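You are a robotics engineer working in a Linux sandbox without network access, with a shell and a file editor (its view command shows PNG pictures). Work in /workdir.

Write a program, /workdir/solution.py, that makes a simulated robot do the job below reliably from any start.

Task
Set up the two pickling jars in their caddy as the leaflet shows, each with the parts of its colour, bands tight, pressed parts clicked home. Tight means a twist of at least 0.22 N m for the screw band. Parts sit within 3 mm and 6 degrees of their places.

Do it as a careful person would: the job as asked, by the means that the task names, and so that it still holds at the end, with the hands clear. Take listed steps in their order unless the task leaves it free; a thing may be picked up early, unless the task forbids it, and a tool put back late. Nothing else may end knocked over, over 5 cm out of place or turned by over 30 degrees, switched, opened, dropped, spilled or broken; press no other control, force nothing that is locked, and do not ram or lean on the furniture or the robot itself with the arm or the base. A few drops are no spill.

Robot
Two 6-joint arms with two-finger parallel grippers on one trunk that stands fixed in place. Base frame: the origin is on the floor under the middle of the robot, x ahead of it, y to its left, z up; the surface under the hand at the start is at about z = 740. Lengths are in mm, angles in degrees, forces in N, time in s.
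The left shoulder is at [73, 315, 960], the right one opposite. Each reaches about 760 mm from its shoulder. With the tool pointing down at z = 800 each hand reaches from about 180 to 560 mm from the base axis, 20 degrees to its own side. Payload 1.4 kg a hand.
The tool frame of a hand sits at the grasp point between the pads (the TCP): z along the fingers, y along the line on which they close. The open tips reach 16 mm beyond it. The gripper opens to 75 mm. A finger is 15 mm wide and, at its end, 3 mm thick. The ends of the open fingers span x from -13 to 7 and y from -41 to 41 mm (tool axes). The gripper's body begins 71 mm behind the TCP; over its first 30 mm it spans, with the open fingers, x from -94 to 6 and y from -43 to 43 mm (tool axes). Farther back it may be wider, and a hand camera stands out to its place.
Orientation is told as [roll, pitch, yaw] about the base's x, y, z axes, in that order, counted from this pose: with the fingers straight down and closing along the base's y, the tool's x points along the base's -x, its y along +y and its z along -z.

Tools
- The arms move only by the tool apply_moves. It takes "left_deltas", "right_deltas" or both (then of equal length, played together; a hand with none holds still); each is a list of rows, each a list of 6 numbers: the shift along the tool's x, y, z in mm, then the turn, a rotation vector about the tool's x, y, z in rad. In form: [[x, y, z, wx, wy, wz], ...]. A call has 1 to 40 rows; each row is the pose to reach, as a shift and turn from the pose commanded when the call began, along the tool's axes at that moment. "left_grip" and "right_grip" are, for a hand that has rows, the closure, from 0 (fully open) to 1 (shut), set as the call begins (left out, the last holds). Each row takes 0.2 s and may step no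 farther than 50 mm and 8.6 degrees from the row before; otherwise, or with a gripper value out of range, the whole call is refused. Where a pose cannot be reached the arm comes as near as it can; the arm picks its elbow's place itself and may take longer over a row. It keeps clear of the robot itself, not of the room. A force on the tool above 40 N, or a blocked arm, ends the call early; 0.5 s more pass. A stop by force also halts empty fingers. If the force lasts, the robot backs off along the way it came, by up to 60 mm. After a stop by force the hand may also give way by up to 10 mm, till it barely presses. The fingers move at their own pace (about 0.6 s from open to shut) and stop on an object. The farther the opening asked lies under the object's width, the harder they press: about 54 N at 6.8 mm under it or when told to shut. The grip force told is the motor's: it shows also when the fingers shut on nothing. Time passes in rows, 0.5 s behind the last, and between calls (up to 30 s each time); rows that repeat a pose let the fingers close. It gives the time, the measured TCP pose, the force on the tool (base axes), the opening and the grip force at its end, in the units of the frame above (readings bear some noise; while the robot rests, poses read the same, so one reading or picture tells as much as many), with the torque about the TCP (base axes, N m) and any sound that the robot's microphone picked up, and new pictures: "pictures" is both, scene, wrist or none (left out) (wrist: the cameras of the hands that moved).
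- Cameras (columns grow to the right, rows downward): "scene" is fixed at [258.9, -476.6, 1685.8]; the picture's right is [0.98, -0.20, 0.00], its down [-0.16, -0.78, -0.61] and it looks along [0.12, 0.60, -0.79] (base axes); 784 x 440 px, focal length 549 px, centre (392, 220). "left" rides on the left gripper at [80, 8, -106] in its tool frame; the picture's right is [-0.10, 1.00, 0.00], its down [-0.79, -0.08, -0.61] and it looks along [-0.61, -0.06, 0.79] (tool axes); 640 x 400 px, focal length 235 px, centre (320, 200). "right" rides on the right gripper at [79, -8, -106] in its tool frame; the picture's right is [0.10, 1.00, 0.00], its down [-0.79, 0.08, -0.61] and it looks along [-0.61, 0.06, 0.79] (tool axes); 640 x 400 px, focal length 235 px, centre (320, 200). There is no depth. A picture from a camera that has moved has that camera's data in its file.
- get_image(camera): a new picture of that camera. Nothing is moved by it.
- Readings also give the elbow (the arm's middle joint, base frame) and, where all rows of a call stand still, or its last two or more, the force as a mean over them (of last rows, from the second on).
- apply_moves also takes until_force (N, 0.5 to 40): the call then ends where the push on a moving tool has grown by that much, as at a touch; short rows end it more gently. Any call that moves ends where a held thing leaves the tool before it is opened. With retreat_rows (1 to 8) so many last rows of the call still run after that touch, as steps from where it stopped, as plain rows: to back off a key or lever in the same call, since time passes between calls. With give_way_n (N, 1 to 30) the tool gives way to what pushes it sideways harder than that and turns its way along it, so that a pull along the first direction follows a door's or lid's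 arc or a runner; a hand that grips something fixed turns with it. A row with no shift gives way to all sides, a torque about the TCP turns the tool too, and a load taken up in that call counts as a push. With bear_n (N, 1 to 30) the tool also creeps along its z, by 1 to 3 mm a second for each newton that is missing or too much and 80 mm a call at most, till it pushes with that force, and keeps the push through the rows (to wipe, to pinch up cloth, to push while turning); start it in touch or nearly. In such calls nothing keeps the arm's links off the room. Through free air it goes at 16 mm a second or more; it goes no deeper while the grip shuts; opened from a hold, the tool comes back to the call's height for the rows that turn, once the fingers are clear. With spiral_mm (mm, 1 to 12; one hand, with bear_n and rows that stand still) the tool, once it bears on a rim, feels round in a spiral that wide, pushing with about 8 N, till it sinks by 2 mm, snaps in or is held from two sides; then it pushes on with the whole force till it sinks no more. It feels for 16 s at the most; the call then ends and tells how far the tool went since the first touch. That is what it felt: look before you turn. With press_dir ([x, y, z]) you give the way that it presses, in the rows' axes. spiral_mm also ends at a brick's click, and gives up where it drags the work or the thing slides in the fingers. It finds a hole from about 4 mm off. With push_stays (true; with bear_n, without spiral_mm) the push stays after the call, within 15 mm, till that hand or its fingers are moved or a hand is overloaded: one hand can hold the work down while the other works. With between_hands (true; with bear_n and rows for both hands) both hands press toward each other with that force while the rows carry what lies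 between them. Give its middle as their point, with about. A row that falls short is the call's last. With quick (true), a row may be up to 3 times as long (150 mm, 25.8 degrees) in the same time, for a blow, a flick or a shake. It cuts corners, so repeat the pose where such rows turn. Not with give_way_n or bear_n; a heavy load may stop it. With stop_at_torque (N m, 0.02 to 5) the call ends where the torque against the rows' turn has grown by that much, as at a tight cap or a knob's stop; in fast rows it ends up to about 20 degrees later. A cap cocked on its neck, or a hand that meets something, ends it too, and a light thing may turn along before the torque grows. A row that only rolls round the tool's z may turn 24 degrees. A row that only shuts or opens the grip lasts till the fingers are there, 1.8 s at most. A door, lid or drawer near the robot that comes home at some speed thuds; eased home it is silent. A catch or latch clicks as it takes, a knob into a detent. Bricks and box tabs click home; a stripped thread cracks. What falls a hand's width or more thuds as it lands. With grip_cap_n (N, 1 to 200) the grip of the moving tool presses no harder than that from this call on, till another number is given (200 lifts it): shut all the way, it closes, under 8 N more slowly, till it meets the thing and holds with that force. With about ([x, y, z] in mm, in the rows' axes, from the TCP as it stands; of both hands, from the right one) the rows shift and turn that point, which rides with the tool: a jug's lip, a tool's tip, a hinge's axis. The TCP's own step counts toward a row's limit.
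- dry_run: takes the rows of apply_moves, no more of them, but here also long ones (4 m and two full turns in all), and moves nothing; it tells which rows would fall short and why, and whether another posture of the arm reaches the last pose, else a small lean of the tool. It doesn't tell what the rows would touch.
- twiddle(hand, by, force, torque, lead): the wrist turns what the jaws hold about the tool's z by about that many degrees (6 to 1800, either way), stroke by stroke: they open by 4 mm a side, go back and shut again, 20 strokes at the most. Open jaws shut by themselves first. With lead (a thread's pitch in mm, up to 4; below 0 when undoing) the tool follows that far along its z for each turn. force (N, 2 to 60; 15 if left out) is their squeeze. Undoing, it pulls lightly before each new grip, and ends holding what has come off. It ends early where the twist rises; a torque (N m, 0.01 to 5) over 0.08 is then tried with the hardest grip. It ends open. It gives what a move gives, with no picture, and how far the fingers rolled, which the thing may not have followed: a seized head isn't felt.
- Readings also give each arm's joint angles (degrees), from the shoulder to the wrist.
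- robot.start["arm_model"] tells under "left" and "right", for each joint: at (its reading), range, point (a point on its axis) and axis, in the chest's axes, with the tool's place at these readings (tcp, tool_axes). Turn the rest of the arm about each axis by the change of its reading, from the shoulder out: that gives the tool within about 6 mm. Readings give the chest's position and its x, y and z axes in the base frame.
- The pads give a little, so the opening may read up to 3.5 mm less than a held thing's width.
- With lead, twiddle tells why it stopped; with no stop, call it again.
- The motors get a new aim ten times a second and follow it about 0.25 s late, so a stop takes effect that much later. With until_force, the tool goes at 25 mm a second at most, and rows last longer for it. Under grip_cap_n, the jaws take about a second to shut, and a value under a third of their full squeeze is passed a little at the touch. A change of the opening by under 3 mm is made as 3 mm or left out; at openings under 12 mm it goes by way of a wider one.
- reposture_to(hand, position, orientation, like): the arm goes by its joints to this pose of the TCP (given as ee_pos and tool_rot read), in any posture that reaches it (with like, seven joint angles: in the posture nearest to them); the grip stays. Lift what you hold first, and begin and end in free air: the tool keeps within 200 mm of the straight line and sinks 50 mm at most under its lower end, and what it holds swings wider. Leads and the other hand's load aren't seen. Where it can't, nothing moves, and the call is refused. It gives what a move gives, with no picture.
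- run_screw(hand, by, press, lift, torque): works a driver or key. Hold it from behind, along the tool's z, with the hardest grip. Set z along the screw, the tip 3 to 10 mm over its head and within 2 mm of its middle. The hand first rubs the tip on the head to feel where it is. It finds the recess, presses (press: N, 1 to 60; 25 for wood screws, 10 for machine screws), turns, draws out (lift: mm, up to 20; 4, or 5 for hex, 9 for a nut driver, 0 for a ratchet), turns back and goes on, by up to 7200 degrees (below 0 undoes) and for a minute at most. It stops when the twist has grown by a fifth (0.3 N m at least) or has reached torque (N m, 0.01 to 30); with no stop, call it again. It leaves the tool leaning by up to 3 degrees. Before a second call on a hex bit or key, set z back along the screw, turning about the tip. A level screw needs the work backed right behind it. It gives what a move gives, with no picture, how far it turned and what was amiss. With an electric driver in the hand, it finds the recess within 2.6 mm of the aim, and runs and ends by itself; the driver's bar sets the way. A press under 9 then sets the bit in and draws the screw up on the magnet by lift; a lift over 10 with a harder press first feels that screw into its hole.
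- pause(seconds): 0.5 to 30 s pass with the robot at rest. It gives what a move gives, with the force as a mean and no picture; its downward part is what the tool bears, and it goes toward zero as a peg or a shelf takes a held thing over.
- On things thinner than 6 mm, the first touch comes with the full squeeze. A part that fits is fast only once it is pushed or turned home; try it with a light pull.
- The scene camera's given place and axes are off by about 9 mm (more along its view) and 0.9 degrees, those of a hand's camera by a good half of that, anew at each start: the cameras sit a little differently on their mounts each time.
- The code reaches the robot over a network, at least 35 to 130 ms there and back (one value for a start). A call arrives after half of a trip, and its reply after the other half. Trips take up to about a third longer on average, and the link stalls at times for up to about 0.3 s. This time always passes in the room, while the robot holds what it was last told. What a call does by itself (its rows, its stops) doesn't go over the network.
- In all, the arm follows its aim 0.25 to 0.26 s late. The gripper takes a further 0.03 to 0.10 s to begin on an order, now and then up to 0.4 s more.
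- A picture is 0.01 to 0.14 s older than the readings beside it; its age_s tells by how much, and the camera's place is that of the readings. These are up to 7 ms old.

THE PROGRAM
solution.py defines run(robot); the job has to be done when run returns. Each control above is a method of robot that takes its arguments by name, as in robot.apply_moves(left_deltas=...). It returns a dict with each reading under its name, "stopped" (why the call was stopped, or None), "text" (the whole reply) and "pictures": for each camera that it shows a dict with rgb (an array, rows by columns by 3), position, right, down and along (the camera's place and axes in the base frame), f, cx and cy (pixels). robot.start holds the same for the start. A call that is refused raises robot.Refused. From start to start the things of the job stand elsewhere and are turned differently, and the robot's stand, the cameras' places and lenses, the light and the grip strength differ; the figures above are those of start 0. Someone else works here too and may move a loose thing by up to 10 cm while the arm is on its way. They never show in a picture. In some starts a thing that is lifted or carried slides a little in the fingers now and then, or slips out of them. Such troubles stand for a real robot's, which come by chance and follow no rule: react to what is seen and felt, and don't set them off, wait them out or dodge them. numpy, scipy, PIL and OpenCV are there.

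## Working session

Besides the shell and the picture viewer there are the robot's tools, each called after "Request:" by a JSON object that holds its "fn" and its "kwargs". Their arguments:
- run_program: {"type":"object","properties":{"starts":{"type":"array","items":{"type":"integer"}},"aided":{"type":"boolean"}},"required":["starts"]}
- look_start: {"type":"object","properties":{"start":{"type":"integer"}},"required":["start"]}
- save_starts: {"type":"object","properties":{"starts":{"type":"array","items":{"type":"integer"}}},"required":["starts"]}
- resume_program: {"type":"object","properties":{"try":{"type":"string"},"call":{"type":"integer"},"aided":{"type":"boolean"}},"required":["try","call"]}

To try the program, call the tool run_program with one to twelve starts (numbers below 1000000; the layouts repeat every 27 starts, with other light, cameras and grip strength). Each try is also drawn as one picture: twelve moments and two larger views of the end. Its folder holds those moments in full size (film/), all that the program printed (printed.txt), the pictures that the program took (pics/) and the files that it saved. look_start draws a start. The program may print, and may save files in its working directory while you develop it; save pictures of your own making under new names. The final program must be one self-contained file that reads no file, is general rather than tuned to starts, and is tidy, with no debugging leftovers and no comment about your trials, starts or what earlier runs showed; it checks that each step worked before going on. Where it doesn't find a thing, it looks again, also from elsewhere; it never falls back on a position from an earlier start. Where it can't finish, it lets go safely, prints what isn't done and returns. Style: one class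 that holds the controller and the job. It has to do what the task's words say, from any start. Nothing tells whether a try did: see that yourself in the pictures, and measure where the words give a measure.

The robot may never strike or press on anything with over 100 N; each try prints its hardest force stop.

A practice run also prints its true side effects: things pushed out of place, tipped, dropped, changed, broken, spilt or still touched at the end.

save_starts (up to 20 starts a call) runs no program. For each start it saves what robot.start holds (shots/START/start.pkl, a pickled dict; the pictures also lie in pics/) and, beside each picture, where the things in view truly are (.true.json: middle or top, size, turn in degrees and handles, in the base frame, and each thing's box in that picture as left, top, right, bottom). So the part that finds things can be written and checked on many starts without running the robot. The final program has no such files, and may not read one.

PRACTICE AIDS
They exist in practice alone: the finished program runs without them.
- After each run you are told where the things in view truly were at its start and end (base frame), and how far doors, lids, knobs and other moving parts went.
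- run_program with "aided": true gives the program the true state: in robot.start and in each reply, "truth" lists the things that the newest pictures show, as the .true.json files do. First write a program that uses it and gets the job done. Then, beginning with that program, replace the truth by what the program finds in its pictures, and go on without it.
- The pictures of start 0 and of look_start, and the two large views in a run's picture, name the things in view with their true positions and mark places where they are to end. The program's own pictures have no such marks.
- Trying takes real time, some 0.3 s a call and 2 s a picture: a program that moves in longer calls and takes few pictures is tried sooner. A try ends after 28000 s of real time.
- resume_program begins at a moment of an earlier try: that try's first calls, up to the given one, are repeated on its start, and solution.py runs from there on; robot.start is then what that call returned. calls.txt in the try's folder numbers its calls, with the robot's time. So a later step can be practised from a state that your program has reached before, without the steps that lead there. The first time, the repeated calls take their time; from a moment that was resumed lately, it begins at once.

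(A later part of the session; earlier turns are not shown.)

```bash
cd /workdir; cat src/i_job.py
```

```text
    # ------------------------------------------------------------ the steps

    def peek(self, arm, x, y, z, yaw, pitch):
        """A picture from a pose that is given for the left arm and mirrored for the right one."""
        self.travel(arm, hand_pose((x, y * arm.outward, z), np.radians(yaw) * arm.outward, np.radians(pitch)))
        return self.snap(arm)

    def survey(self):
        """Looks over the table with both hands and builds the model."""
        views = []
        for arm in self.arms:
            self.park(arm)
            views.append(self.snap(arm))
        for shift in (0, 45):
            views += [self.peek(arm, x, y + shift, z + shift / 2, *rest) for arm in self.arms for x, y, z, *rest in INNER_VIEWS]
            self.map_table(views)
            self.return_to_present()
            for arm in self.arms[::-1]:
                end = (arm.outward * MAP[self.on_table(MAP) > 0][:, 1]).max() if len(self.table_edges) else 0
                views += [self.peek(arm, x, np.clip(end - 130, 300, y) - shift, *rest) for x, y, *rest in OUTER_VIEWS]
            self.make_sense(views)
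            self.return_to_present()
            if self.caddy.known:
                return self.seek(self.caddy)

    def search(self, thing, everywhere):
        """Looks for a missing thing where it was last, and then, if asked, all over the table."""
        cells = MAP[16:57:20, 10::22].reshape(-1, 3) + self.chance.uniform(-50, 50, 3) * [1, 1, 0]
        cells = sorted(cells[self.on_table(cells) > -40], key=lambda cell: -cell[1] * self.active.outward)
        last = [thing.local[:3, 3]] * 3 if thing.local[2, 3] else []
        eyes = []
        for point in last + cells * (everywhere or not last):
            if not thing.known:
                self.inspect(point, eyes, lambda eye: (eye[2] - TABLE) / 200)
        thing.sought = True

    def find_label(self, jar):
        """Looks at a jar's doubtful faces until it is clear which one bears the label."""
        def appeal(eye):
            way = apply(inverse(self.pose(jar)), eye[None])[0] - LABEL[2] * UP
            facing = spin(2, np.arange(4) * np.pi / 2) @ [0, -1, 0] @ way / length(way)
            return 3 * (ramp(facing, 0.25, 0.55) * ramp(jar.faces, -1.5, 0)).sum()

        eyes = []
        for _ in range(6):
            if not self.face_label(jar) and jar.known:
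                self.inspect(self.pose(jar)[:3, 3] + LABEL[2] * UP, eyes, appeal)
        self.face_label(jar)

    def find_mouth(self, bell):
        """Looks at the ends of a fallen bell, and turns it round in the model if the one dark within is its top."""
        def facing(eye):
            way = eye - self.middle(bell)
            return way @ self.pose(bell)[:3, 2] / length(way)

        eyes, mouth = [], np.zeros(3)
        for _ in range(4):
            if length(mouth) < 0.9 and bell.known:
                view = self.inspect(self.middle(bell), eyes, lambda eye: 4 * ramp(abs(facing(eye)), 0.3, 0.7))
                end = facing(self.pose(view.arm.camera)[:3, 3])
                rings = spin(2, np.arange(24) * np.pi / 12)[:, :, 0] * [[[10]], [[6.5]]] + (end > 0) * bell.form.height * UP
                P = apply(self.relative(view.arm.camera, bell)[0], rings)
                rim, within = np.log(sample(view.rgb, project(view, P)).mean(-1) + 4).mean(1)
                weight = bool(bell.seen) * ramp(abs(end), 0.3, 0.5) * np.sign(end)
                mouth += weight * np.clip((rim - within - 0.2) / 0.15, -1, 1) * self.pose(bell)[:3, 2]
        if bell.known and mouth @ self.pose(bell)[:3, 2] > 0:
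            self.put_on_table(bell, bell.local @ frame(bell.form.height * UP, spin(1, np.pi)), 2, 4)

    def identify(self, thing):
        """Finds out from two close pictures how a fallen part lies."""
        eyes = []
        views = [self.inspect(self.middle(thing), eyes) for _ in range(2)]
        poses = frame([*self.middle(thing)[:2], TABLE]) @ stances(thing.kind, True)
        scores = np.zeros(len(poses))
        for view in views:
            self.recall(view)
            for i, pose in enumerate(poses):
                self.put_on_table(thing, pose, 3, 8)
                A, rates = self.relative(view.arm.camera, thing)
                fitted = fit(view, thing.form, thing.shade, A, A, rates @ self.covariance @ rates.T,
                             lambda points, A: self.visible(view, thing, points, A))
                scores[i] += fitted.merit if fitted else 0
        self.put_on_table(thing, poses[scores.argmax()], 3, 8)
        for view in views:
            self.recall(view)
            self.observe(view, thing)
        self.return_to_present()
        if thing.kind == "bell":
            self.find_mouth(thing)
        thing.upset = not thing.known or abs(tilt(thing.local) - PARTS[thing.kind].tilts[0]) > 3

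    def seek(self, thing):
        """Makes sure of the places of the caddy and of a part, and looks briefly for whatever else is missing."""
        needed = [self.caddy] + ancestors(thing)
        for other in (self.caddy, thing):
            eyes = []
            for _ in range(3):
                if other.known and other.misses and other.parent not in self.arms:
                    self.confirm(self.inspect(self.middle(other), eyes), other)
        for lost in self.missing():
            if lost in needed or not lost.sought:
                self.search(lost, lost in needed)
        if thing.known and thing.upset and thing.parent is None:
            self.identify(thing)
        if thing.kind == "jar" and thing.parent not in self.arms:
            self.find_label(thing)
        if not thing.known or not self.caddy.known:
            self.suspect_fall(thing)
            raise DeadEnd("it can't be found")

    def advance(self, thing, away=False):
        """Takes a part one leg further on its way, and fastens it once it is in its seat.

        A push fit that has come loose under another is pressed by way of that one.
        """
        part = PARTS[thing.kind]
        if thing.fast:
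            return self.leave(thing.parent) if thing.parent in self.arms else self.pin(thing)
        for other in self.things:
            if other.parent is thing and other.kind in CLICKING and thing.kind in CLICKING:
                return self.advance(other)
        self.seek(thing)
        arm, seated = thing.parent, self.seated(thing)
        if arm not in self.arms:
            if seated and thing.kind not in FASTENED:
                return self.pin(thing)
            leg, rise = self.plan(thing, away), part.depth - part.rest + 15 if thing.parent else 35
            if not leg.reached and thing.parent is None:
                return self.drag(thing)
            if np.isinf(leg.cost):
                raise DeadEnd("there is no way to take it there")
            arm = leg.arm
            if seated and thing.kind in FLAT_TOPPED and thing.snags < 3:
                thing.snags += 1
                return self.poke(arm, thing, leg.grasp)
            self.pick(arm, thing, leg.grasp)
            if not seated:
                self.lift(arm, rise)
        if not seated:
            if thing.kind == "jar":
                self.face_label(thing)
            leg = self.plan(thing, away or thing.snags > 1)
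            if np.isinf(leg.cost):
                return self.put_back(arm)
            if leg.spot is not None:
                return self.set_down(arm, leg.spot, leg.tool)
            self.insert(arm, leg.tool)
        if thing.kind in FASTENED and not thing.fast and abs(lean(self.pose(arm))) < 63:
            if thing.kind == "band":
                self.tighten(arm)
            elif seated or thing.kind not in FLAT_TOPPED:
                self.grip(arm, 0, 45)
                self.press(arm, thing)
        if thing.kind in FASTENED and not self.seated(thing):
            raise Mishap("it doesn't go home")
        self.leave(arm)

    def recover(self):
        """After a mishap: finds out what the hand holds, leaves it if it stands firm, and takes the hand clear."""
        arm, thing = self.active, self.active.held
        arm.load = arm.load * bool(thing)
        self.relax(arm)
        if thing:
            thing.snags += 1
            self.grip(arm, 0, PARTS[thing.kind].squeeze)
            gone, T = arm.opening < thing.width - 9, self.offset(thing)
            if self.seated(thing) or gone and length(T[:2, 3]) < 15 and tilt(T) < 15:
                self.leave(arm)
            elif gone:
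                self.lose(thing)
                self.let_go(arm, 10)
                if thing is self.tamper and length(thing.local[:2, 3] - self.holder.local[:2, 3]) < 20:
                    self.stand_tamper()
                    thing.misses = 1
        elif arm.shut:
            self.grip(arm, min(arm.opening + 10, OPEN))
        self.withdraw(arm)

    def persist(self, label, action, finished, attempts):
        """Repeats an action until it is finished, and recovers from each mishap on the way."""
        for arm in self.arms:
            arm.shunned = []
        for _ in range(attempts):
            if finished():
                break
            try:
                action()
            except DeadEnd as mishap:
                print(f"{label}: {mishap}")
                break
            except (Mishap, self.robot.Refused) as mishap:
                print(f"{label}: {mishap}")
                self.active.shunned.append(self.active.goal)
                for _ in range(3):
                    with suppress(Mishap, self.robot.Refused):
                        self.recover()
                        break

    def put_away(self, thing):
        leg = self.plan(thing, away=True)
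        if np.isinf(leg.cost) or thing.snags > 3:
            return self.put_back(thing.parent)
        self.set_down(thing.parent, leg.spot, leg.tool)

    def handle(self, thing, early=False):
        """Works on a part until it is home or, if early, until it lies within easy reach; ends with empty hands."""
        def finished():
            return not (thing.parent in self.arms or thing.known and self.barred(thing)) if early else thing.done

        self.persist(title(thing), lambda: self.advance(thing, early), finished, 6 if early else 16)
        self.persist(title(thing), lambda: self.put_away(thing), lambda: thing.parent not in self.arms, 4)

    def steps(self):
        """The parts in the leaflet's order, step by step, those of the farther jar first."""
        pockets = {colour: apply(self.pose(self.caddy), np.array([[x, 0, 0]]))[0] for colour, x in POCKETS.items()}
        for kind in STACK:
            pair = [thing for thing in self.things if thing.kind == kind]
            if kind in PLAIN:
                pair.sort(key=lambda thing: thing.local[1, 3])
                for thing, colour in zip(pair, sorted(COLOURS, key=lambda colour: pockets[colour][1])):
                    thing.jar = colour
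            yield sorted(pair, key=lambda thing: -pockets[thing.jar][0])
        yield [self.tamper]

    def work(self):
        self.persist("survey", self.survey, lambda: self.caddy.known, 3)
        steps = list(self.steps()) if self.caddy.known else []
        self.order = sum(steps, [])
        for thing in self.order[:1:-1]:
            self.handle(thing, early=True)
        for due in accumulate(steps):
            for thing in due * 2:
                if not any(arm.held for arm in self.arms):
                    self.handle(thing)
            if not all(thing.done for thing in due):
                break
        for arm in self.arms:
            self.persist("withdrawing", lambda: self.park(arm), lambda: not arm.out, 4)
        left = [title(thing) for thing in self.things if thing.kind in PARTS and not thing.done]
        print("Not done: " + ", ".join(left) if left else "Both jars are set up.")


def run(robot):
    Pickler(robot).work()
```

```bash
cd /workdir; sed -n 1,290p src/e_model.py
```

```text
# ---------------------------------------------------------------- the job

SIDES = ("left", "right")
COLOURS = ("purple", "orange")
STACK = ("jar", "weight", "lid", "band", "grommet", "airlock", "bell", "cap")
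PICKLES = {"purple": "cabbage", "orange": "carrot"}
PLAIN = {"caddy": "brown", "weight": "white", "bell": "white", "band": "metal",
         "tamper": "wood", "holder": "wood", "block": "wood"}
MAP = np.stack(np.meshgrid(np.arange(100, 1200, 10.0), np.arange(-1000, 1000, 10.0), TABLE, indexing="ij"), -1)[:, :, 0]


# How a part is held: its width, the lowest height of the fingertips, the squeeze, its weight, the best lean of the
# fingers with its leeway, and the most roll, in degrees. Where it goes: on what and how high; how far above that place it
# meets the mouth, below which height it stays in when let go, and at which it is let go or rests under the given push.
# How it lies: the height of its widest section, and the tilts at which it can rest, the usual one first.
COLUMNS = "width floor squeeze weight lean leeway roll on height depth stays rest push waist tilts".split()
PARTS = {kind: Record(**dict(zip(COLUMNS, row))) for kind, row in {
    "jar": (50, 91, 200, 3.8, -10, 25, 0, "caddy", 10, 24, 2.8, 0, 2, 50, (0,)),
    "weight": (13.6, 15, 30, 0.4, -20, 10, 10, "jar", 73.3, 29, 4.3, 1.5, 0, 5, (0, 90, 128)),
    "lid": (23.8, 9, 40, 0, -10, 25, 0, "jar", 97, 5, 2.8, 0, 6, 6, (0, 141, 180)),
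    "band": (58, 2.5, 40, 0, -5, 20, 0, "jar", 92.3, 12, 9.2, 6.2, 4, 7, (0, 90, 180)),
    "grommet": (22, 9.5, 6, 0, -10, 20, 20, "lid", 10.5, 7.5, 3, 2, 6, 12.5, (0, 56, 90, 180)),
    "airlock": (33, 30, 30, 0, -10, 20, 0, "grommet", 2.5, 14.5, 11.5, 5, 0, 38, (90, 180)),
    "bell": (22, 24, 15, 0, -10, 25, 30, "airlock", 26, 34, 22, 11.5, 0, 17, (0, 90, 180)),
    "cap": (39, 2.5, 30, 0, -10, 20, 0, "airlock", 49, 11, 8, 1, 4, 6, (0, 90, 180)),
    "tamper": (22, 83, 30, 0.2, -20, 25, 0, "caddy", 10, 24, 2.8, 0, 2, 89, (0, 90))}.items()}
CLICKING = ("grommet", "airlock", "cap")
FLAT_TOPPED = ("grommet", "cap")
FASTENED = CLICKING + ("band",)
LOOSE = ("weight", "bell")
TIGHT = 0.37
MOST_LEAD = np.radians(10)
RELAY, HOPELESS = 5, 60
INNER_VIEWS = [(280, 300, 950, -25, 3), (300, 110, 950, -5, 0), (450, 120, 980, -35, -20), (440, 310, 980, -5, -15)]
OUTER_VIEWS = [(470, 500, 980, 10, -18), (300, 500, 950, 35, 0)]


def ancestors(thing):
    return [thing] + ancestors(thing.parent) if hasattr(thing, "kind") else []


def title(thing):
    return f"{thing.jar} {thing.kind}" if thing.jar else thing.kind


def tilt(pose):
    return np.degrees(np.arccos(np.clip(pose[2, 2], -1, 1)))


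def pad_height(thing, pitch):
    """How high above a part's foot the pads take it: to fit it, or to set it upright."""
    part, tips = PARTS[thing.kind], 7 * (abs(np.cos(pitch)) + abs(np.sin(pitch)))
    if not thing.righting:
        return part.floor + tips
    return np.where(np.cos(pitch) > 0, np.maximum(part.waist, 2.5 + tips), np.minimum(part.waist, thing.form.height - 2.5 - tips))


def standing(yaw=0.0):
    return frame(R=spin(2, yaw))


def resting(kind, tilt, yaws):
    """Poses of a thing on the plane z = 0, its middle above the origin and its top tipped toward each yaw."""
    form, angle = SHAPES[kind], np.radians(tilt)
    height = max((s.r * np.sin(angle) + (form.height / 2 - s.z) * np.cos(angle)).max() for s in form.hull)
    return list(frame(height * UP, spin(2, np.asarray(yaws)) @ spin(1, angle)) @ frame(-form.middle))


def stances(kind, upset=False):
    """The poses in which a thing may lie on the table: as it is laid out or, after a fall, all."""
    turns, tilts = SHAPES[kind].turns, PARTS[kind].tilts[:None if upset else 1] if kind in PARTS else (0,)
    return [pose for tilt in tilts for pose in resting(kind, tilt, np.radians(
        np.arange(0, 360 / turns, 7.5) if turns else np.arange(0, 360, 15 if tilt % 180 else 360)))]


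class Mishap(Exception):
    """A move did not go as planned."""


class DeadEnd(Mishap):
    """Trying the same again would not help."""


class Pickler:
    """The controller and the job."""

    def __init__(self, robot):
        self.robot = robot
        self.covariance = np.zeros((0, 0))
        self.nodes, self.chance = [], np.random.default_rng(0)
        self.arms = [self.new_arm(side, robot.start) for side in SIDES]
        self.things = [self.new_thing(kind, colour) for kind in STACK for colour in COLOURS]
        self.caddy, self.tamper, self.holder = (self.new_thing(kind) for kind in ("caddy", "tamper", "holder"))
        self.things += [self.caddy, self.tamper, self.holder, self.new_thing("block"), self.new_thing("block")]
        self.stand_tamper()
        self.leaflet, self.active, self.order = None, self.arms[0], []
        self.table = np.zeros(MAP.shape[:2], bool)
        self.table_edges = np.zeros((0, 3))

    # ------------------------------------------------------------ the model and its filter

    def new_slot(self, covariance):
        size = len(self.covariance)
        self.covariance = np.pad(self.covariance, (0, len(covariance)))
        self.covariance[size:, size:] = covariance
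        return slice(size, size + len(covariance))

    def new_node(self, parent, local, covariance, **rest):
        slot = self.new_slot(covariance)
        self.nodes.append(Record(parent=parent, local=local, slot=slot, loose=np.zeros((6, 6)), **rest))
        return self.nodes[-1]

    def new_thing(self, kind, colour=None):
        shade = PICKLES[colour] if kind == "jar" else PLAIN.get(kind, colour)
        return self.new_node(None, frame(), np.zeros((6, 6)), kind=kind, jar=colour, shade=shade, form=SHAPES[kind],
                             known=False, sought=False, upset=False, seen=None, misses=0, snags=0, fast=False, done=False,
                             righting=False, threaded=False, width=0, clearest=0, faces=np.zeros(4))

    def new_arm(self, side, start):
        geometry = arm_geometry(start["arm_model"][side], np.round(start["chest position"]))
        foot = geometry.points[0]
        base = self.new_node(None, frame(foot), doubt((15, 6, 6), (0.4, 0.8, 0.01)))
        arm = Record(side=side, geometry=geometry, base=base, errors=np.zeros(JOINT_DOUBT.shape), held=None,
                     slot=self.new_slot(np.diag(JOINT_DOUBT.ravel() ** 2)), slack=np.zeros(6), load=np.zeros(3),
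                     outward=np.sign(foot[1]), opening=start[side + "_gripper_width"], astray=True, out=False,
                     green=np.array([0.0, -0.18, 4.7]), shut=False, goal=np.zeros(6), shunned=[], taken_at=None)
        arm.q = arm.command = self.joints_read(arm, start)
        arm.present = arm.q, arm.slack
        picture = start["pictures"][side]
        axes = Rotation.from_matrix(np.c_[picture["right"], picture["down"], picture["along"]]).as_matrix()
        mount = inverse(tool_at(geometry, arm.q)) @ frame(picture["position"], axes)
        arm.camera = self.new_node(arm, mount, doubt(5, 0.5))
        arm.fingers = self.new_node(arm, frame(), np.zeros((6, 6)), kind="fingers", form=SHAPES["fingers"], shade="dark")
        return arm

    @staticmethod
    def joints_read(arm, reply):
        """The joint readings, sharpened by the finer reading of the tool's position."""
        q = arm.geometry.sign * (np.radians(reply[arm.side + "_joint angles"])[JOINTS] - REST)
        poses = links(arm.geometry, q)
        rates = np.cross(joint_axes(poses), poses[6, :3, 3] - poses[:6, :3, 3])
        return q + rates @ np.linalg.solve(rates.T @ rates + 2e4 * np.eye(3), reply[arm.side + "_ee_pos"] - poses[6, :3, 3])

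    def locate(self, node):
        """A node's pose in the base frame, and how the filter's state moves it. An arm stands for its tool."""
        if node is None:
            return np.eye(4), np.zeros((6, len(self.covariance)))
        if hasattr(node, "geometry"):
            T, rates = self.locate(node.base)
            terms = error_terms(node.geometry, node.q, node.load, node.slack)
            poses = T @ frame(-node.geometry.points[0]) @ links(node.geometry, node.q + (terms * node.errors).sum(0))
            axes = joint_axes(poses)
            screws = np.c_[np.cross(poses[:6, :3, 3], axes), axes].T
            rates[:, node.slot] = (screws[:, None] * terms).reshape(6, -1)
            return poses[6], rates
        T, rates = self.locate(node.parent)
        T = T @ node.local
        rates[:, node.slot] = adjoint(T)
        return T, rates

    def pose(self, node):
        if node is None or hasattr(node, "geometry"):
            return self.locate(node)[0]
        return self.pose(node.parent) @ node.local

    def middle(self, thing):
        return apply(self.pose(thing), thing.form.middle[None])[0]

    def relative(self, origin, node):
        (A, origin_rates), (B, rates) = self.locate(origin), self.locate(node)
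        return inverse(A) @ B, adjoint(inverse(B)) @ (rates - origin_rates)

    def attach(self, thing, parent, local, covariance, loose=np.zeros((6, 6))):
        """Starts a thing's estimate anew, at a pose in its parent's frame; loose is how it may shift unnoticed."""
        thing.parent, thing.local, thing.loose, thing.known, thing.misses = parent, local, loose, True, 0
        self.covariance[thing.slot], self.covariance[:, thing.slot] = 0, 0
        self.covariance[thing.slot, thing.slot] = covariance

    def stand_tamper(self):
        self.attach(self.tamper, self.holder, frame(HOLDER_FLOOR * UP), doubt((0.7, 0.7, 0.3), (1.5, 1.5, 0)))
        self.tamper.known, self.tamper.upset = self.holder.known, False

    def put_on_table(self, thing, pose, shift, turn):
        axes = np.kron(np.eye(2), pose[:3, :3])
        turns = bool(thing.form.turns or abs(pose[2, 2]) < 0.95)
        self.attach(thing, None, pose, axes.T @ doubt((shift, shift, 0.1), (0.1, 0.1, turn * turns)) @ axes,
                    axes.T @ doubt((3, 3, 0), (0, 0, turns * min(200 / thing.form.radius, 8))) @ axes)

    def assume(self, arm, q, slack):
        """Takes a new posture; the drift of the joints fades with the way gone."""
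        keep = np.exp(-abs(q - arm.q).sum() / np.radians(25) - 0.03)
        drift = np.arange(6, 12) + arm.slot.start
        arm.q, arm.slack = q, slack
        arm.errors[1] *= keep
        self.covariance[drift] *= keep
        self.covariance[:, drift] *= keep
        self.covariance[drift, drift] += (1 - keep ** 2) * JOINT_DOUBT[1] ** 2

    def correct(self, origin, node, fitted):
        """The iterated update of the filter by a pose that was fitted to a picture."""
        H, b, total = fitted.H, fitted.b, np.zeros(len(self.covariance))
        for _ in range(3):
            A, rates = self.relative(origin, node)
            gain = self.covariance @ rates.T @ np.linalg.inv(np.eye(6) + H @ rates @ self.covariance @ rates.T)
            change = gain @ (b - H @ (pose_to_step(inverse(fitted.A) @ A) - rates @ total)) - total
            total += change
            steps = step_to_pose(np.array([change[other.slot] for other in self.nodes]))
            for other, step in zip(self.nodes, steps):
                other.local = other.local @ step
            for arm in self.arms:
                arm.errors += change[arm.slot].reshape(JOINT_DOUBT.shape)
            if abs(change).max() < 0.5:
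                break
        self.covariance -= gain @ H @ rates @ self.covariance
        self.covariance = (self.covariance + self.covariance.T) / 2

    # ------------------------------------------------------------ seeing

    def new_view(self, arm, picture):
        view = Record(arm=arm, q=arm.q, slack=arm.slack, opening=arm.opening, rgb=picture["rgb"], f=picture["f"],
                      centre=np.array([picture["cx"], picture["cy"]]) - 0.5, mask=np.zeros(picture["rgb"].shape[:2], bool))
        view.mask = gripper_mask(view, inverse(arm.camera.local), view.opening)
        arm.green = develop(view, arm.green)
        return view

    def recall(self, view):
        """Puts the arm of the model where it stood for a picture, and gives the camera's pose."""
        if view.arm.q is not view.q:
            self.assume(view.arm, view.q, view.slack)
        return self.pose(view.arm.camera)

    def visible(self, view, thing, points, A, absent=None):
        """Which points of a thing neither the gripper nor any known thing hides, but for the absent one."""
        P = apply(A, points)
        if thing.kind == "fingers":
            return in_sight(view, P, False) & (points[:, 2] > -45)
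        at_tool = apply(view.arm.camera.local, P)
        between = (abs(at_tool[:, 1]) < view.opening / 2 + 1) & (length(at_tool) < 60)
        seen = in_sight(view, P, ~between)
        camera = self.pose(view.arm.camera)
        for other in self.things:
            if other.known and other is not absent and seen.any():
                B = inverse(A) if other is thing else inverse(self.pose(other)) @ camera
                seen[seen] = ~hidden(other.form, apply(B, P[seen]), B[:3, 3])
        return seen

    def shown_edges(self, view, things, absent=None):
        """Points and tangents, in the camera's frame, of those edges of things that are in sight."""
        found = []
        for thing in things:
            A = self.relative(view.arm.camera, thing)[0]
            points, tangents = edges(view, thing.form, A)
            found.append(np.c_[apply(A, points), tangents @ A[:3, :3].T][self.visible(view, thing, points, A, absent)])
        return np.hsplit(np.vstack(found), 2)

    def observe(self, view, thing, start=None, thorough=False, least=0.0):
        """Fits a thing to a picture and learns from it. True if it's there, False if not, None if out of sight."""
        expected, rates = self.relative(view.arm.camera, thing)
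        spread, loose = rates @ self.covariance @ rates.T, thing.loose * (4 if thorough else 1)
        mistakable = thing.shade in COLOURS and thing.parent and not (thing.done or thing.fast)
        if mistakable:
            backdrop, tangents = self.shown_edges(view, ancestors(self.seat_of(thing)[0])[:2], thing)
            marks = on_edges(view, backdrop, tangents)

        def trial(A, covariance, coarse):
            fitted = fit(view, thing.form, thing.shade, A, expected, covariance,
                         lambda points, A: self.visible(view, thing, points, A), coarse)
            if fitted and mistakable:
                behind = hidden(thing.form, apply(inverse(fitted.A), backdrop), inverse(fitted.A)[:3, 3])
                fitted.merit -= 2 * max(marks[behind].sum() / (behind.sum() + 6) - 0.3, 0)
            return fitted

        def scattered(A, covariance, count):
            return A @ step_to_pose(self.chance.multivariate_normal(np.zeros(6), covariance, count, check_valid="ignore"))

        best, start = None, expected if start is None else start
        trials = [(start, spread, False), (start, spread, True)] + [(start, spread + loose, True)] * bool(loose.any())
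        for A, covariance, coarse in trials + [(A, spread + loose, True) for A in scattered(start, spread + loose, 16) if thorough]:
            fitted, margin = trial(A, covariance, coarse), 0.03 if covariance is spread or not thing.parent else 0.14
            if fitted and (not best or fitted.merit > best.merit + margin and (fitted.count > 40 or covariance is spread)):
                best = fitted
            if best and best.merit > 0.45 + 0.1 * thorough:
                break
        slid = thorough and thing.parent in self.arms
        if best and best.support < 0.62 and (slid or thing.kind == "jar" and not thing.done and best.count > 150):
            rival, wide = best, 1.5 * loose if slid else doubt(4, (2.5, 2.5, 5))
            for share in (1, 0.25, 0.06):
                rivals = [trial(A, spread + wide, share == 1 and k % 2) for k, A in enumerate(scattered(rival.A, share * wide, 36))]
                rival = max(filter(None, [rival] + rivals), key=lambda fitted: fitted.merit)
```

```bash
cd /workdir; sed -n 290,560p src/e_model.py
```

```text
                rival = max(filter(None, [rival] + rivals), key=lambda fitted: fitted.merit)
            if rival.merit > best.merit + 0.1 and rival.support > 0.5:
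                best, loose = rival, loose + wide
        thing.fitted = best
        if not best or best.merit < least - 0.08 * (thing.parent in self.arms):
            return False if best else None
        if misfit(best, expected, spread) > 25:
            self.covariance[thing.slot, thing.slot] += loose
        self.correct(view.arm.camera, thing, best)
        if thing.kind == "jar":
            self.read_label(view, thing)
        return True

    def observe_all(self, view):
        """Fits the things that appear large enough, the largest first, and notes which were seen."""
        camera = self.recall(view)
        for thing in self.things:
            thing.seen, thing.size = None, thing.form.bound * view.f / length(self.pose(thing)[:3, 3] - camera[:3, 3])
        for thing in sorted(self.things, key=lambda thing: -thing.size):
            if thing.known and thing.size > 7 and not (thing.done and thing.kind in LOOSE):
                thing.seen = self.observe(view, thing)

    def distrust(self, arm, factor):
        """Takes into the filter that an arm's joints may have drifted more than usual."""
        drift = np.arange(6, 12) + arm.slot.start
        self.covariance[drift, drift] += (factor * JOINT_DOUBT[1]) ** 2

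    def refit_stack(self, view, jar):
        """Searches for a jar and the parts on it as one body, if together they fit the picture badly."""
        parts = [thing for thing in self.things if jar in ancestors(thing) and (thing.done or thing.fast) and thing.kind not in LOOSE]
        P, tangents = self.shown_edges(view, parts)
        marks = on_edges(view, P, tangents)
        if len(parts) < 2 or len(P) < 100 or marks.mean() > 0.6:
            return
        shifts = self.chance.normal(0, (2, 2, 1), (200, 3)) @ self.pose(view.arm.camera)[:3, :3]
        scores = [on_edges(view, P + shift, tangents).mean() for shift in shifts]
        if max(scores) > marks.mean() + 0.05:
            self.covariance[jar.slot, jar.slot] += doubt((1.5, 1.5, 0.5), (0, 0, 1))
            self.distrust(view.arm, 4)
            start = frame(shifts[np.argmax(scores)]) @ self.relative(view.arm.camera, parts[-1])[0]
            self.correct(view.arm.camera, parts[-1], Record(A=start, H=np.linalg.inv(doubt(0.7, 30)), b=np.zeros(6)))
            for thing in parts[::-1] * 2:
                thing.seen = self.observe(view, thing)

    def read_label(self, view, jar):
        """Gathers for each face of a jar how surely it shows the label, a band lighter than the strips beside it."""
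        A = self.relative(view.arm.camera, jar)[0]
        spots = LABEL + np.array([[[x, 0, z] for x in np.linspace(-16, 16, 13)] for z in range(-20, 21, 4)])
        for face in range(4):
            eye = inverse(A @ standing(face * np.pi / 2))[:3, 3] - LABEL
            points = spots @ spin(2, face * np.pi / 2).T
            seen = self.visible(view, jar, points.reshape(-1, 3), A).reshape(11, -1)[1::2].all(0)
            if -eye[1] > 0.3 * length(eye) and seen.sum() > 3:
                light = np.log(sample(view.rgb, project(view, apply(A, points[:, seen])))[..., 1:] + 4).mean(-1)
                contrast = np.minimum(np.median(light[2:5] - light[:3], 1), np.median(light[6:9] - light[8:], 1)).max()
                weight = seen.mean() * ramp(jar.fitted.support, 0.35, 0.6)
                jar.faces[face] = np.clip(jar.faces[face] + weight * np.clip((contrast - 0.27) / 0.12, -1, 2), -4, 4)

    def face_label(self, jar):
        """Turns a jar's frame to its likeliest label, and tells whether that is sure."""
        best = jar.faces.argmax()
        turn = adjoint(standing(best * np.pi / 2))
        jar.local, jar.faces = jar.local @ standing(best * np.pi / 2), np.roll(jar.faces, -best)
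        jar.loose = turn.T @ jar.loose @ turn
        self.covariance[jar.slot] = turn.T @ self.covariance[jar.slot]
        self.covariance[:, jar.slot] = self.covariance[:, jar.slot] @ turn
        return jar.faces[0] - jar.faces[1:].max() > 1.4

    def covered(self, view, camera, shade):
        """The pixels taken by the gripper, by known things, and by surroundings that may look like this shade."""
        image = np.zeros(view.mask.shape, np.uint8)
        for thing in self.things:
            if thing.known:
                image |= silhouette(view, patches(thing.form.hull), inverse(camera) @ self.pose(thing))
        if shade in ("white", "metal", "wood"):
            wedge = np.vstack([LEAFLET, LEAFLET * [1, 1, 0]]) * 1.12
            image |= silhouette(view, [(wedge, 1)], inverse(camera) @ self.leaflet)
        if shade in ("white", "metal"):
            image |= self.on_table(on_plane(view, camera, np.dstack(np.indices(image.shape)[::-1]), TABLE)) < 0
        return grown(image, 2) | view.mask

    def find_caddy(self, views):
        """Finds the caddy in pictures of cameras that may still be far off, and sets those right by it."""
        caddy, found = self.caddy, []
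        for view in views:
            found += sightings(view, self.recall(view), caddy.form, caddy.shade, stances("caddy"), view.mask)
        found = sorted((s for s in found if s.overlap > 0.65), key=lambda s: -s.overlap * s.shown ** 2)
        for s in found:
            s.pose = inverse(s.camera) @ s.pose
        for s in found:
            pose = self.recall(s.view) @ s.pose
            ways = [s.pose, s.pose @ standing(np.pi)]
            if not caddy.known:
                votes = [sum(sample(tint(s.view, colour), project(s.view, apply(A, np.array(list(product(
                    x + np.arange(-20, 21, 5), TAG_Y + np.arange(-20, 21, 4), [34])))))[None]).mean()
                    * (colour == "purple") for colour, x in POCKETS.items()) for A in ways]
                if max(votes) > 25:
                    start = ways[np.argmax(votes)]
                    pose = self.recall(s.view) @ start
                    self.put_on_table(caddy, frame([*pose[:2, 3], TABLE], spin(2, heading(pose[:3, 0]))), 40, 10)
                    caddy.known = bool(self.observe(s.view, caddy, start))
            elif length(pose[:2, 3] - caddy.local[:2, 3]) < 90:
                self.observe(s.view, caddy, ways[int(pose[:3, 0] @ caddy.local[:3, 0] < 0)])

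    def map_table(self, views):
        """Marks where the table was seen, and takes the outline of that."""
        for view in views:
            P = apply(inverse(self.recall(view)), MAP)
            green = sample(tint(view, "table"), project(view, P)) > 200
            self.table |= green & in_sight(view, P) & (length(P) < 1000)
        solid_part = cv2.morphologyEx(np.uint8(self.table), cv2.MORPH_OPEN, np.ones((5, 5), np.uint8), borderValue=0)
        _, labels, boxes, _ = cv2.connectedComponentsWithStats(np.uint8(grown(solid_part, 3)))
        if len(boxes) > 1:
            cells = np.float32(MAP[solid_part * labels == 1 + boxes[1:, 4].argmax()][:, :2])
            box = cv2.boxPoints(cv2.minAreaRect(cells)).astype(float)
            middles = (box + np.roll(box, 1, axis=0)) / 2
            normals = (middles - box.mean(0)) / length(middles - box.mean(0))[:, None]
            self.table_edges = np.c_[normals, (normals * middles).sum(1)]

    def on_table(self, points):
        """How far points lie inside the table's outline."""
        return (self.table_edges[:, 2] - points[..., :2] @ self.table_edges[:, :2].T).min(-1)

    def find_leaflet(self, views):
        """Searches the pose at which the leaflet's margin is white, with no white just beyond it."""
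        across, up = LEAFLET[0] - LEAFLET[1], LEAFLET[2] - LEAFLET[1]

        def border(inset):
            u, v = np.array([(a, b) for a, b in product(np.linspace(0, 1, 9), np.linspace(0, 1, 5))
                             if a in (0, 1) or b == 0]).T[:, :, None]
            return (LEAFLET[1] + u * across + v * up
                    + inset * ((1 - 2 * u) * across / length(across) + (1 - 2 * v) * up / length(up)))

        cameras = [inverse(self.recall(view)) for view in views]
        best, spans = np.array([750, self.pose(self.caddy)[1, 3], 0]), np.array([300, 360, 0.6])
        for count, gap in ((25, 30), (9, 14), (9, 8), (9, 5)):
            grid = best + spans * np.array(list(product(np.linspace(-1, 1, count), repeat=3)))
            poses = frame(np.c_[grid[:, :2], np.full(len(grid), TABLE)], spin(2, grid[:, 2]))
            score = np.zeros(len(grid))
            for sign in (1, -1):
                points = apply(poses, border(sign * gap)).astype(np.float32)
                for view, camera in zip(views, cameras):
                    P = apply(camera.astype(np.float32), points)
                    score += sign * (in_sight(view, P) * (sample(tint(view, "white"), project(view, P)) - 100)).sum(1)
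            best, spans = grid[score.argmax()], spans * 3 / (count - 1)
        self.leaflet = poses[score.argmax()]

    def find(self, wanted, views, least=0.0):
        """Looks for things on the table; each goes to the spot at which most pictures show its shape."""
        groups = {(thing.kind, thing.shade, thing.upset): [] for thing in wanted}
        for view in views:
            camera = self.recall(view)
            covers = {shade: self.covered(view, camera, shade) for shade in {thing.shade for thing in wanted}}
            for (kind, shade, upset), found in groups.items():
                form = SHAPES["stand" if kind == "holder" and self.tamper.parent is self.holder else kind]
                found += sightings(view, camera, form, shade, stances(kind, upset), covers[shade])
        choices = []
        for key, found in groups.items():
            for s in found:
                s.spot = apply(s.pose, SHAPES[key[0]].middle[None])[0]
                s.worth = (s.overlap - 0.3) ** 2 * s.shown * min(s.area / 200, 1)
            choices += [(s.overlap > 0.6, sum(t.worth for t in found if length(t.spot - s.spot) < 15) + s.worth, key, s)
                        for s in found if (s.overlap > 0.6 or key[0] in ("airlock", "band")) and self.on_table(s.spot) > 0]
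        for *_, key, s in sorted(choices, key=lambda choice: choice[:2], reverse=True):
            thing = next((t for t in wanted if not t.known and (t.kind, t.shade, t.upset) == key), None)
            room = self.room(np.vstack([s.spot, apply(s.pose, corners(SHAPES[key[0]]))]), [t for t in self.things if t.known])
            if (thing and room[0] > 6 and room.min() > -4
                    and self.covered(s.view, self.recall(s.view), None)[s.pixels].mean() < 0.4):
                before, thing.faces = thing.local if thing.local[2, 3] else s.pose, np.zeros(4)
                if thing is self.caddy and s.pose[:3, 0] @ before[:3, 0] < 0:
                    s.pose = s.pose @ standing(np.pi)
                self.put_on_table(thing, s.pose, 5, 8)
                faint = s.overlap < 0.6 and thing.kind == "band"
                if self.observe(s.view, thing, inverse(s.camera) @ s.pose, least=max(least, 0.2 * faint)):
                    self.mark(thing, True)
                else:
                    thing.known, thing.local = False, before

    def find_anew(self, view, thing):
        """Searches a picture afresh for a part that fits it badly; it keeps its pose unless another fits well."""
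        faces, misses, thing.known = thing.faces, thing.misses, False
        self.find([thing], [view], max(thing.fitted.merit + 0.12, 0.18))
        if thing.known:
            thing.seen = True
        else:
            thing.faces, thing.misses, thing.known = faces, misses, True

    def room(self, points, things, within=90.0):
        """The distance of points from the nearest of these things, up to a limit."""
        result = np.full(points.shape[:-1], within)
        for thing in things:
            T = self.pose(thing)
            near = length(points - apply(T, thing.form.middle[None])[0]) < thing.form.bound + within
            if near.any():
                result[near] = np.minimum(result[near], distance(thing.form, apply(inverse(T), points[near])))
        return result

    def missing(self):
        return [thing for thing in self.things if not thing.known and thing.parent is None]

    def mark(self, thing, known):
        """Notes a thing as found or as lost, with all that sits on it."""
        for other in self.things:
            if thing in ancestors(other):
                other.known, other.sought = known, False

    def lose(self, thing):
        """Notes that a part has fallen, somewhere below the place where it was."""
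        self.put_on_table(thing, frame([*self.middle(thing)[:2], TABLE]), 5, 5)
        thing.known, thing.sought, thing.upset, thing.fast, thing.threaded = False, False, True, False, False

    @staticmethod
    def suspect_fall(thing):
        """Allows from now on that a part on the table may lie otherwise than it was laid out."""
        thing.upset |= thing.parent is None and thing.kind not in ("jar", "caddy")

    def confirm(self, view, thing):
        """Searches a picture thoroughly for a thing that it didn't show at once; gives it up after repeated misses."""
        if thing.seen and thing.parent in self.arms:
            thing.clearest = max(thing.clearest, thing.fitted.merit)
            if thing.fitted.merit < thing.clearest - 0.25:
                self.observe(view, thing, thorough=True)
        if thing.known and thing.seen is False:
            thing.seen = self.observe(view, thing, thorough=True)
            thing.misses = 0 if thing.seen else thing.misses + 1
            if thing.misses > 2 and thing.parent is None:
                self.mark(thing, False)
            elif thing.misses > 2 and thing.parent not in self.arms and not (thing.fast or thing.done or thing.threaded):
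                self.lose(thing)
        return thing.known and thing.seen is not False

    def follow_changes(self, view):
        """Gives up the places of things that a picture doesn't show there, and looks for all that is missing."""
        camera = self.recall(view)
        for thing in self.things:
            if thing.seen:
                thing.misses = 0
            elif thing.seen is False and thing.parent is None and thing.fitted.count > 30:
                place = (silhouette(view, thing.form.tinted, inverse(camera) @ thing.local) > 0) & ~view.mask
                bare = place.sum() > 40 and tint(view, "table")[place].mean() > 150
                thing.misses += 3 if bare else thing.size > 25 and thing.fitted.coloured < 0.4
                self.mark(thing, thing.misses < 3)
            if (thing.known and thing.seen is not None and thing.parent is None and thing.kind in PARTS
                    and thing.fitted.count > 80 and thing.fitted.support < 0.5):
                self.find_anew(view, thing)
        if self.missing():
            self.find(self.missing(), [view])

    def make_sense(self, views):
        """Builds the model from the pictures of the survey."""
        for view in views:
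            self.observe(view, view.arm.fingers, thorough=True, least=0.48)
        for view in views:
            view.mask = gripper_mask(view, inverse(view.arm.camera.local), view.opening)
        self.find_caddy(views)
        if not self.caddy.known:
            return
        self.map_table(views)
        self.find_leaflet(views)
        for coloured in (False, False, True, True):
            wanted = [thing for thing in self.missing() if coloured or thing.shade not in COLOURS]
            if wanted:
                self.find(wanted, views)
                for view in views:
                    self.observe_all(view)
        self.table[:] = False
        self.map_table(views)
        self.find_leaflet(views)
```

```bash
cd /workdir; cat dev/lab.py; cat dev/t_tr.py; cat dev/t_dr.py; cat dev/ed.py; cat dev/zoom.py
```

```text
"""Development wrapper: logs, keeps pictures with overlays, pickles the state for resume_program."""
import os
os.environ['OMP_NUM_THREADS']=os.environ['OPENBLAS_NUM_THREADS']='1'
import sys, pickle, time, traceback, zlib
sys.path.insert(0,'/workdir/dev')
from show import *
class Counter:
    def __init__(s,robot,n=0): s.r=robot; s.n=n; s.start=robot.start; s.Refused=robot.Refused; s.last=None; s.t=0
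    def __getattr__(s,name):
        f=getattr(s.r,name)
        def g(**kw):
            s.n+=1; rep=f(**kw); s.last=rep; s.t=rep.get("t",s.t)
            extra=[l for l in rep['text'].split('\n') if not l.startswith(('t:','left_','right_','chest','left joints','right joints','stops so far'))]
            if extra and name!='get_image': log(f'   [{s.n}]',' | '.join(extra)[:300])
            return rep
        return g
def log(*a):
    with open('log.txt','a') as f: print(*a,file=f)
def name(t): return f"{(t.jar or '')[:1]}.{t.kind}"
def off(c,t):
    T=c.offset(t); return f"{T[:3,3].round(1)} tilt {np.degrees(np.arccos(min(T[2,2],1))):.1f}"
def traced(fn):
    def g(s,*a,**k):
        n=s.robot.n; r=getattr(Pickler,fn)(s,*a,**k); arm=s.active
        if fn!='settle' or s.verbose>1: log(f'  {fn} [{n}-{s.robot.n}]',*[x for x in a if isinstance(x,(int,float))],'off '+off(s,arm.held) if arm.held and length(s.offset(arm.held)[:3,3])<70 else '','F',arm.force.round(1),'Mz',arm.moment[2],'w',arm.opening,*([r] if isinstance(r,(bool,np.bool_)) else []))
        return r
    return g
class Lab(Pickler):
    verbose=1; only_early=False
    def state(s):
        r=s.robot; s.robot=None; s.calls=r.n; F=[t.form for t in s.things]
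        for t in s.things: t.form=None
        b=pickle.dumps(s); s.robot=r
        for t,f in zip(s.things,F): t.form=f
        return b
    def save(s,tag): open(f'state_{s.robot.n}.pkl','wb').write(s.state()); log(f'== {tag} at call {s.robot.n} t {s.robot.t} real {time.time()%1e5:.0f}')
    @staticmethod
    def thaw(b):
        s=pickle.loads(b)
        for t in s.things: t.form=SHAPES[t.kind]
        for a in s.arms: a.fingers.form=SHAPES['fingers']
        if not hasattr(s,"chance"): s.chance=np.random.default_rng(0)
        if not hasattr(s,"order"): s.order=[]
        for t in s.things:
            for k,v in dict(threaded=False,clearest=0,upset=False,snags=0,righting=False,width=PARTS[t.kind].width if t.kind in PARTS else 0).items(): t.__dict__.setdefault(k,v)
        for a in s.arms:
            a.geometry.limits[2,0]=np.radians(-71)
            for k,v in dict(taken_at=None,shut=False,goal=np.zeros(6),shunned=[],astray=False).items(): a.__dict__.setdefault(k,v)
        return s
    @staticmethod
    def load(run,n,robot):
        s=Lab.thaw(open(glob.glob(f'/workdir/runs/{run}/state_{n}.pkl')[0],'rb').read()); s.robot=Counter(robot,s.calls); return s
    def new_view(s,arm,picture):
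        if s.robot is not None and hasattr(s.robot,'n'):
            pic=dict(picture); pic['rgb']=cv2.imencode('.png',pic['rgb'])[1]
            pickle.dump((zlib.compress(s.state(),1),arm.side,pic),open(f'look_{s.robot.n}.pkl','wb'))
        return super().new_view(arm,picture)
    def look(s,arm):
        was=[t.known for t in s.things]; v=super().look(arm); n=s.robot.n
        tcp=s.pose(arm)[:3,3]; near=[t for t in s.things if t.seen is False or t.seen and length(apply(s.pose(t),t.form.middle[None])[0]-tcp)<90]
        log(f'   look {n}:',*[f"{name(t)}{'' if t.seen else '!'}({t.fitted.count},{t.fitted.coloured:.2f},{t.fitted.support:.2f})" for t in near if t.fitted], *(['off',off(s,arm.held)] if arm.held and length(s.offset(arm.held)[:3,3])<70 else []),
            *[f"{'FOUND' if t.known else 'LOST'} {name(t)} {s.pose(t)[:3,3].round()}" for t,w in zip(s.things,was) if t.known!=w])
        return v
    def glide(s,arm,goal,*a,**k):
        rep=super().glide(arm,goal,*a,**k); T=s.pose(arm)
        if s.verbose>1: log(f'    glide {s.robot.n} miss',T[:3,3]-goal[:3,3],np.degrees(length(pose_to_step(inverse(T)@goal)[3:])).round(1),'F',arm.force)
        return rep
    def plan(s,thing,away=False):
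        t=time.process_time(); leg=super().plan(thing,away); T=s.pose(thing)@leg.grasp
        f=lambda T:f"{T[:3,3].round()} yaw {np.degrees(heading(T[:3,1]))-90:.0f} lean {np.degrees(np.arctan2(T[2,0],-T[2,2])):.0f}"
        if not getattr(s,'quiet',0): log(f' plan {name(thing)} {leg.arm.side} cost {leg.cost:.1f} {f(T) if not leg.arm.held else "held"} -> {"RELAY" if leg.spot is not None else "seat"} {f(leg.tool)} ({time.process_time()-t:.1f}s)')
        return leg
    def plan_drag(s,thing):
        b=super().plan_drag(thing)
        if np.isfinite(b.cost): T=s.pose(thing)@b.touch; log(' drag',name(thing),s.middle(thing).round(),b.arm.side,b.cost.round(1),b.shift.round(),'z',T[:3,2],'x',T[:3,0])
        return b
    def survey(s):
        if s.caddy.known: return
        super().survey(); log('survey missing',[name(t) for t in s.missing()],'table',s.table_edges[:,2],*[f'{name(t)}{s.pose(t)[:2,3].round()}' for t in s.things],[t.faces.round(1) for t in s.things[:2]])
    def handle(s,thing,early=False):
        if not (early and any(t.done for t in s.things)) and (early or not s.only_early): super().handle(thing,early)
    def barred(s,thing):
        q=getattr(s,'quiet',0); s.quiet=True; r=super().barred(thing); s.quiet=q
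        if r: log('BARRED',name(thing))
        return r
    def identify(s,thing):
        super().identify(thing); log(f'IDENTIFIED [{s.robot.n}]',name(thing),s.middle(thing).round(),'tilt',tilt(thing.local).round(),'yaw',np.degrees(heading(thing.local[:3,2])).round())
    def steps(s):
        if s.order: return [s.order[i:i+2] for i in range(0,len(s.order),2)]
        return super().steps()
    def advance(s,thing,away=False):
        s.save(name(thing))
        try: return super().advance(thing,away)
        except Mishap as e: log(f'MISHAP [{s.robot.n}] {name(thing)}: {e}',[f.name for f in traceback.extract_tb(e.__traceback__)][2:]); raise
    def pin(s,thing): log(f' DONE {name(thing)} {off(s,thing)}',thing.faces.round(1) if thing.kind=='jar' else ''); super().pin(thing)
    def inspect(s,point,*a): log('  inspect',point.round()); return super().inspect(point,*a)
    def get(s,kind,jar=None): return next(t for t in s.things if t.kind==kind and t.jar==jar)
    def work(s):
        super().work(); s.save('end'); log('cpu',time.process_time())
    for fn in ('bear','press','poke','tight','tighten','leave','close_on','insert','set_down','recover',"settle","drag","grip_anew","put_back"): locals()[fn]=traced(fn)
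def replay(run,n):
    b,side,pic=pickle.load(open(glob.glob(f'/workdir/runs/{run}/look_{n}.pkl')[0],'rb')); c=Lab.thaw(zlib.decompress(b)); pic['rgb']=cv2.imdecode(pic['rgb'],1)
    arm=c.arms[SIDES.index(side)]; v=c.new_view(arm,pic); return c,arm,v
from lab import *
import job, re
run='050_start172'
# gaps at refusals
L=open(f'/workdir/runs/{run}/log.txt').read()
c=Lab.thaw(open(f'/workdir/runs/{run}/state_160.pkl','rb').read()); c.quiet=True
t=next(t for t in c.things if name(t)=='o.weight'); print(c.pose(t)[:3,3])
tg=job.trunk_gap
for extra in (0,5,10,15,20,30):
    job.trunk_gap=lambda g,q,b:tg(g,q,b)-extra
    t0=time.time(); leg=c.plan(t); T=c.pose(t)@leg.grasp; q=c.joints_to(leg.arm,T)
    b=hand_balls(30); P=apply(tool_at(leg.arm.geometry,q),b[:,:3]); g=np.minimum(*(length(P - np.clip(P, *box)) for box in TRUNK))-b[:,3]
    print(extra,leg.arm.side,round(leg.cost,1),T[:3,3].round(),'z',T[:3,2],'y',T[:3,1],'relay' if leg.spot is not None else '',np.degrees(q).round(),'gap',g.min().round(),b[g.argmin()],P[g.argmin()].round(),f'{time.time()-t0:.0f}s')
from lab import *
import job
for run,n in (('050_start133',35),('043_start106',32)):
    c=Lab.thaw(open(f'/workdir/runs/{run}/state_{n}.pkl','rb').read()); c.quiet=True
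    thing=next(t for t in c.things if name(t)=='p.cap'); self=c
    print(run,c.pose(thing)[:3,3],c.leaflet[:3,3],np.degrees(heading(c.leaflet[:3,0])),[np.degrees(a.errors[0]).round(1) for a in c.arms],c.table_edges)
    pose=self.pose(thing); body, others = apply(pose, corners(thing.form)), [t for t in self.things if t is not thing]
    foot = self.middle(thing) * [1, 1, 0]
    yaws, pitches, rolls = np.radians(list(product((-20, 0, 20), range(-65, -19, 5), range(-105, 106, 15)))).T
    arm=c.arms[0]
    for aside, far in product(np.radians(range(-60, 61, 15)), (30, 60)):
        way = heading(foot - arm.geometry.points[0]) + aside
        ahead = spin(2, way)[:, 0]
        rim = body[(body @ (ahead + 2 * UP)).argmax()]
        rim = foot + rim[2] * UP + ahead * ((rim - foot) @ ahead)
        slopes = frame(rim, spin(2, way + yaws) @ spin(1, pitches) @ DOWN)
        tools, shift = slopes @ frame(HOOK, spin(2, rolls)) @ frame(-TIP), -far * ahead
        q = self.joints_to(arm, frame([30 * UP, 0 * UP, shift / 2, shift, shift + 30 * UP])[:, None] @ tools)
        margin = np.degrees(joint_margin(arm.geometry, q).min(0)); fits=margin>6
        room=self.room(body + np.linspace(0.2, 1, 5)[:, None, None] * shift, others).min()
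        gap = self.clearance(arm, q, hand_balls(0), [thing], [None], alone=True).min(0)
        k=np.minimum(gap-4,margin-6).argmax()
        print(round(np.degrees(aside)),far,'fits',fits.sum(),'room',room.round(),'best gap',gap[fits].max(initial=-99).round(1),'joint best',gap[k].round(1),margin[k].round(1),np.degrees([yaws[k],pitches[k],rolls[k]]))
def sub(f,a,b,n=1):
    s=open(f'/workdir/src/{f}.py').read(); assert s.count(a)>=1,(f,a); assert n==0 or s.count(a)==n,(f,a,s.count(a)); open(f'/workdir/src/{f}.py','w').write(s.replace(a,b))
def between(f,a,b,new):
    s=open(f'/workdir/src/{f}.py').read(); i=s.index(a); j=s.index(b,i+1) if b else len(s); open(f'/workdir/src/{f}.py','w').write(s[:i]+new+s[j:])
# zoom.py NAME size RUN:N ... : raw and overlaid close-ups round a thing
from lab import *
ims=[];raw=[]; nm=sys.argv[1]; half=float(sys.argv[2]); W=int(os.environ.get('W',380))
for a in sys.argv[3:]:
    if ':' in a: run,n=a.split(':')
    else: n=a
    c,arm,v=replay(run,n)
    if not os.environ.get('PRE'): c.observe_all(v)
    t=next(t for t in c.things if name(t)==nm); cam=c.recall(v); P=apply(inverse(cam),c.middle(t)[None]); uv=project(v,P)[0]; r=half*v.f/P[0,2]; k=W/2/r
    M=np.array([[-k,0,W/2+k*uv[0]],[0,-k,W/2+k*uv[1]]]); im=cv2.warpAffine((255*(v.rgb/255.)**.75).astype(np.uint8),M,(W,W),flags=cv2.INTER_CUBIC); ov=im.copy()
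    for o in c.things:
        if o.known:
            A=inverse(cam)@c.pose(o); X,_=edges(v,o.form,A); X=X[c.visible(v,o,X,A)]
            for p in project(v,apply(A,X))@M[:,:2].T+M[:,2]: cv2.circle(ov,tuple(np.rint(p).astype(int).tolist()),1,((0,255,0) if o.seen is not False else (255,0,0)) if o is t else (0,200,255),-1)
    cv2.putText(im,f'{run[-2:]}:{n}',(5,20),0,.6,(255,255,0),2); raw.append(im); ims.append(ov)
n=max(1,min(len(ims),1920//W)); rows=[]
for i in range(0,len(ims),n):
    pad=[ims[0]*0]*(n-len(ims[i:i+n])); rows+=raw[i:i+n]+pad+([] if os.environ.get('RAW') else ims[i:i+n]+pad)
sheet(rows,n)
```

```bash
cd /workdir; ls runs/050_start172 | head -20; grep -n "body" runs/050_start172/log.txt | head -8 | cut -c1-400; grep -c . runs/050_start172/log.txt; cat runs/050_start172/printed.txt | head -20 | cut -c1-300
```

```text
calls.txt
film
film.png
log.txt
look_10.pkl
look_100.pkl
look_105.pkl
look_108.pkl
look_115.pkl
look_118.pkl
look_12.pkl
look_121.pkl
look_130.pkl
look_132.pkl
look_135.pkl
look_137.pkl
look_14.pkl
look_143.pkl
look_145.pkl
look_151.pkl
135:   [163] left hand out of reach, approached as far as the arm can: row 17 (row 17: the arm would meet the robot's body; short by 4.0 mm and 2.0 degrees)
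141:   [171] left hand out of reach, approached as far as the arm can: row 38 (row 38: the arm would meet the robot's body; short by 3.0 mm and 0.0 degrees)
149:   [179] left hand out of reach, approached as far as the arm can: row 1 (row 1: the arm would meet the robot's body; short by 3.0 mm and 1.0 degrees)
156:   [187] left hand out of reach, approached as far as the arm can: row 1 (row 1: the arm would meet the robot's body; short by 6.0 mm and 1.0 degrees)
163:   [195] left hand out of reach, approached as far as the arm can: row 2 (row 2: the arm would meet the robot's body; short by 6.0 mm and 0.0 degrees)
169:   [200] left hand out of reach, approached as far as the arm can: row 19 (row 19: the arm would meet the robot's body; short by 3.0 mm and 1.0 degrees)
175:   [206] left hand out of reach, approached as far as the arm can: row 34 (row 34: the arm would meet the robot's body; short by 5.0 mm and 0.0 degrees)
181:   [213] right hand out of reach, approached as far as the arm can: row 8 (row 8: the arm would meet the robot's body; short by 5.0 mm and 0.0 degrees)
382
orange weight: the arm can't get there
orange weight: the arm can't get there
orange weight: the arm can't get there
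orange weight: the arm can't get there
orange weight: the arm can't get there
orange weight: the arm can't get there
orange weight: the arm can't get there
orange weight: the arm can't get there
orange weight: the arm can't get there
orange weight: the arm can't get there
orange weight: the arm can't get there
orange weight: the arm can't get there
orange weight: the arm can't get there
orange weight: the arm can't get there
orange weight: the arm can't get there
orange weight: the arm can't get there
orange weight: the arm can't get there
orange weight: the arm can't get there
orange weight: the arm can't get there
orange weight: the arm can't get there
```

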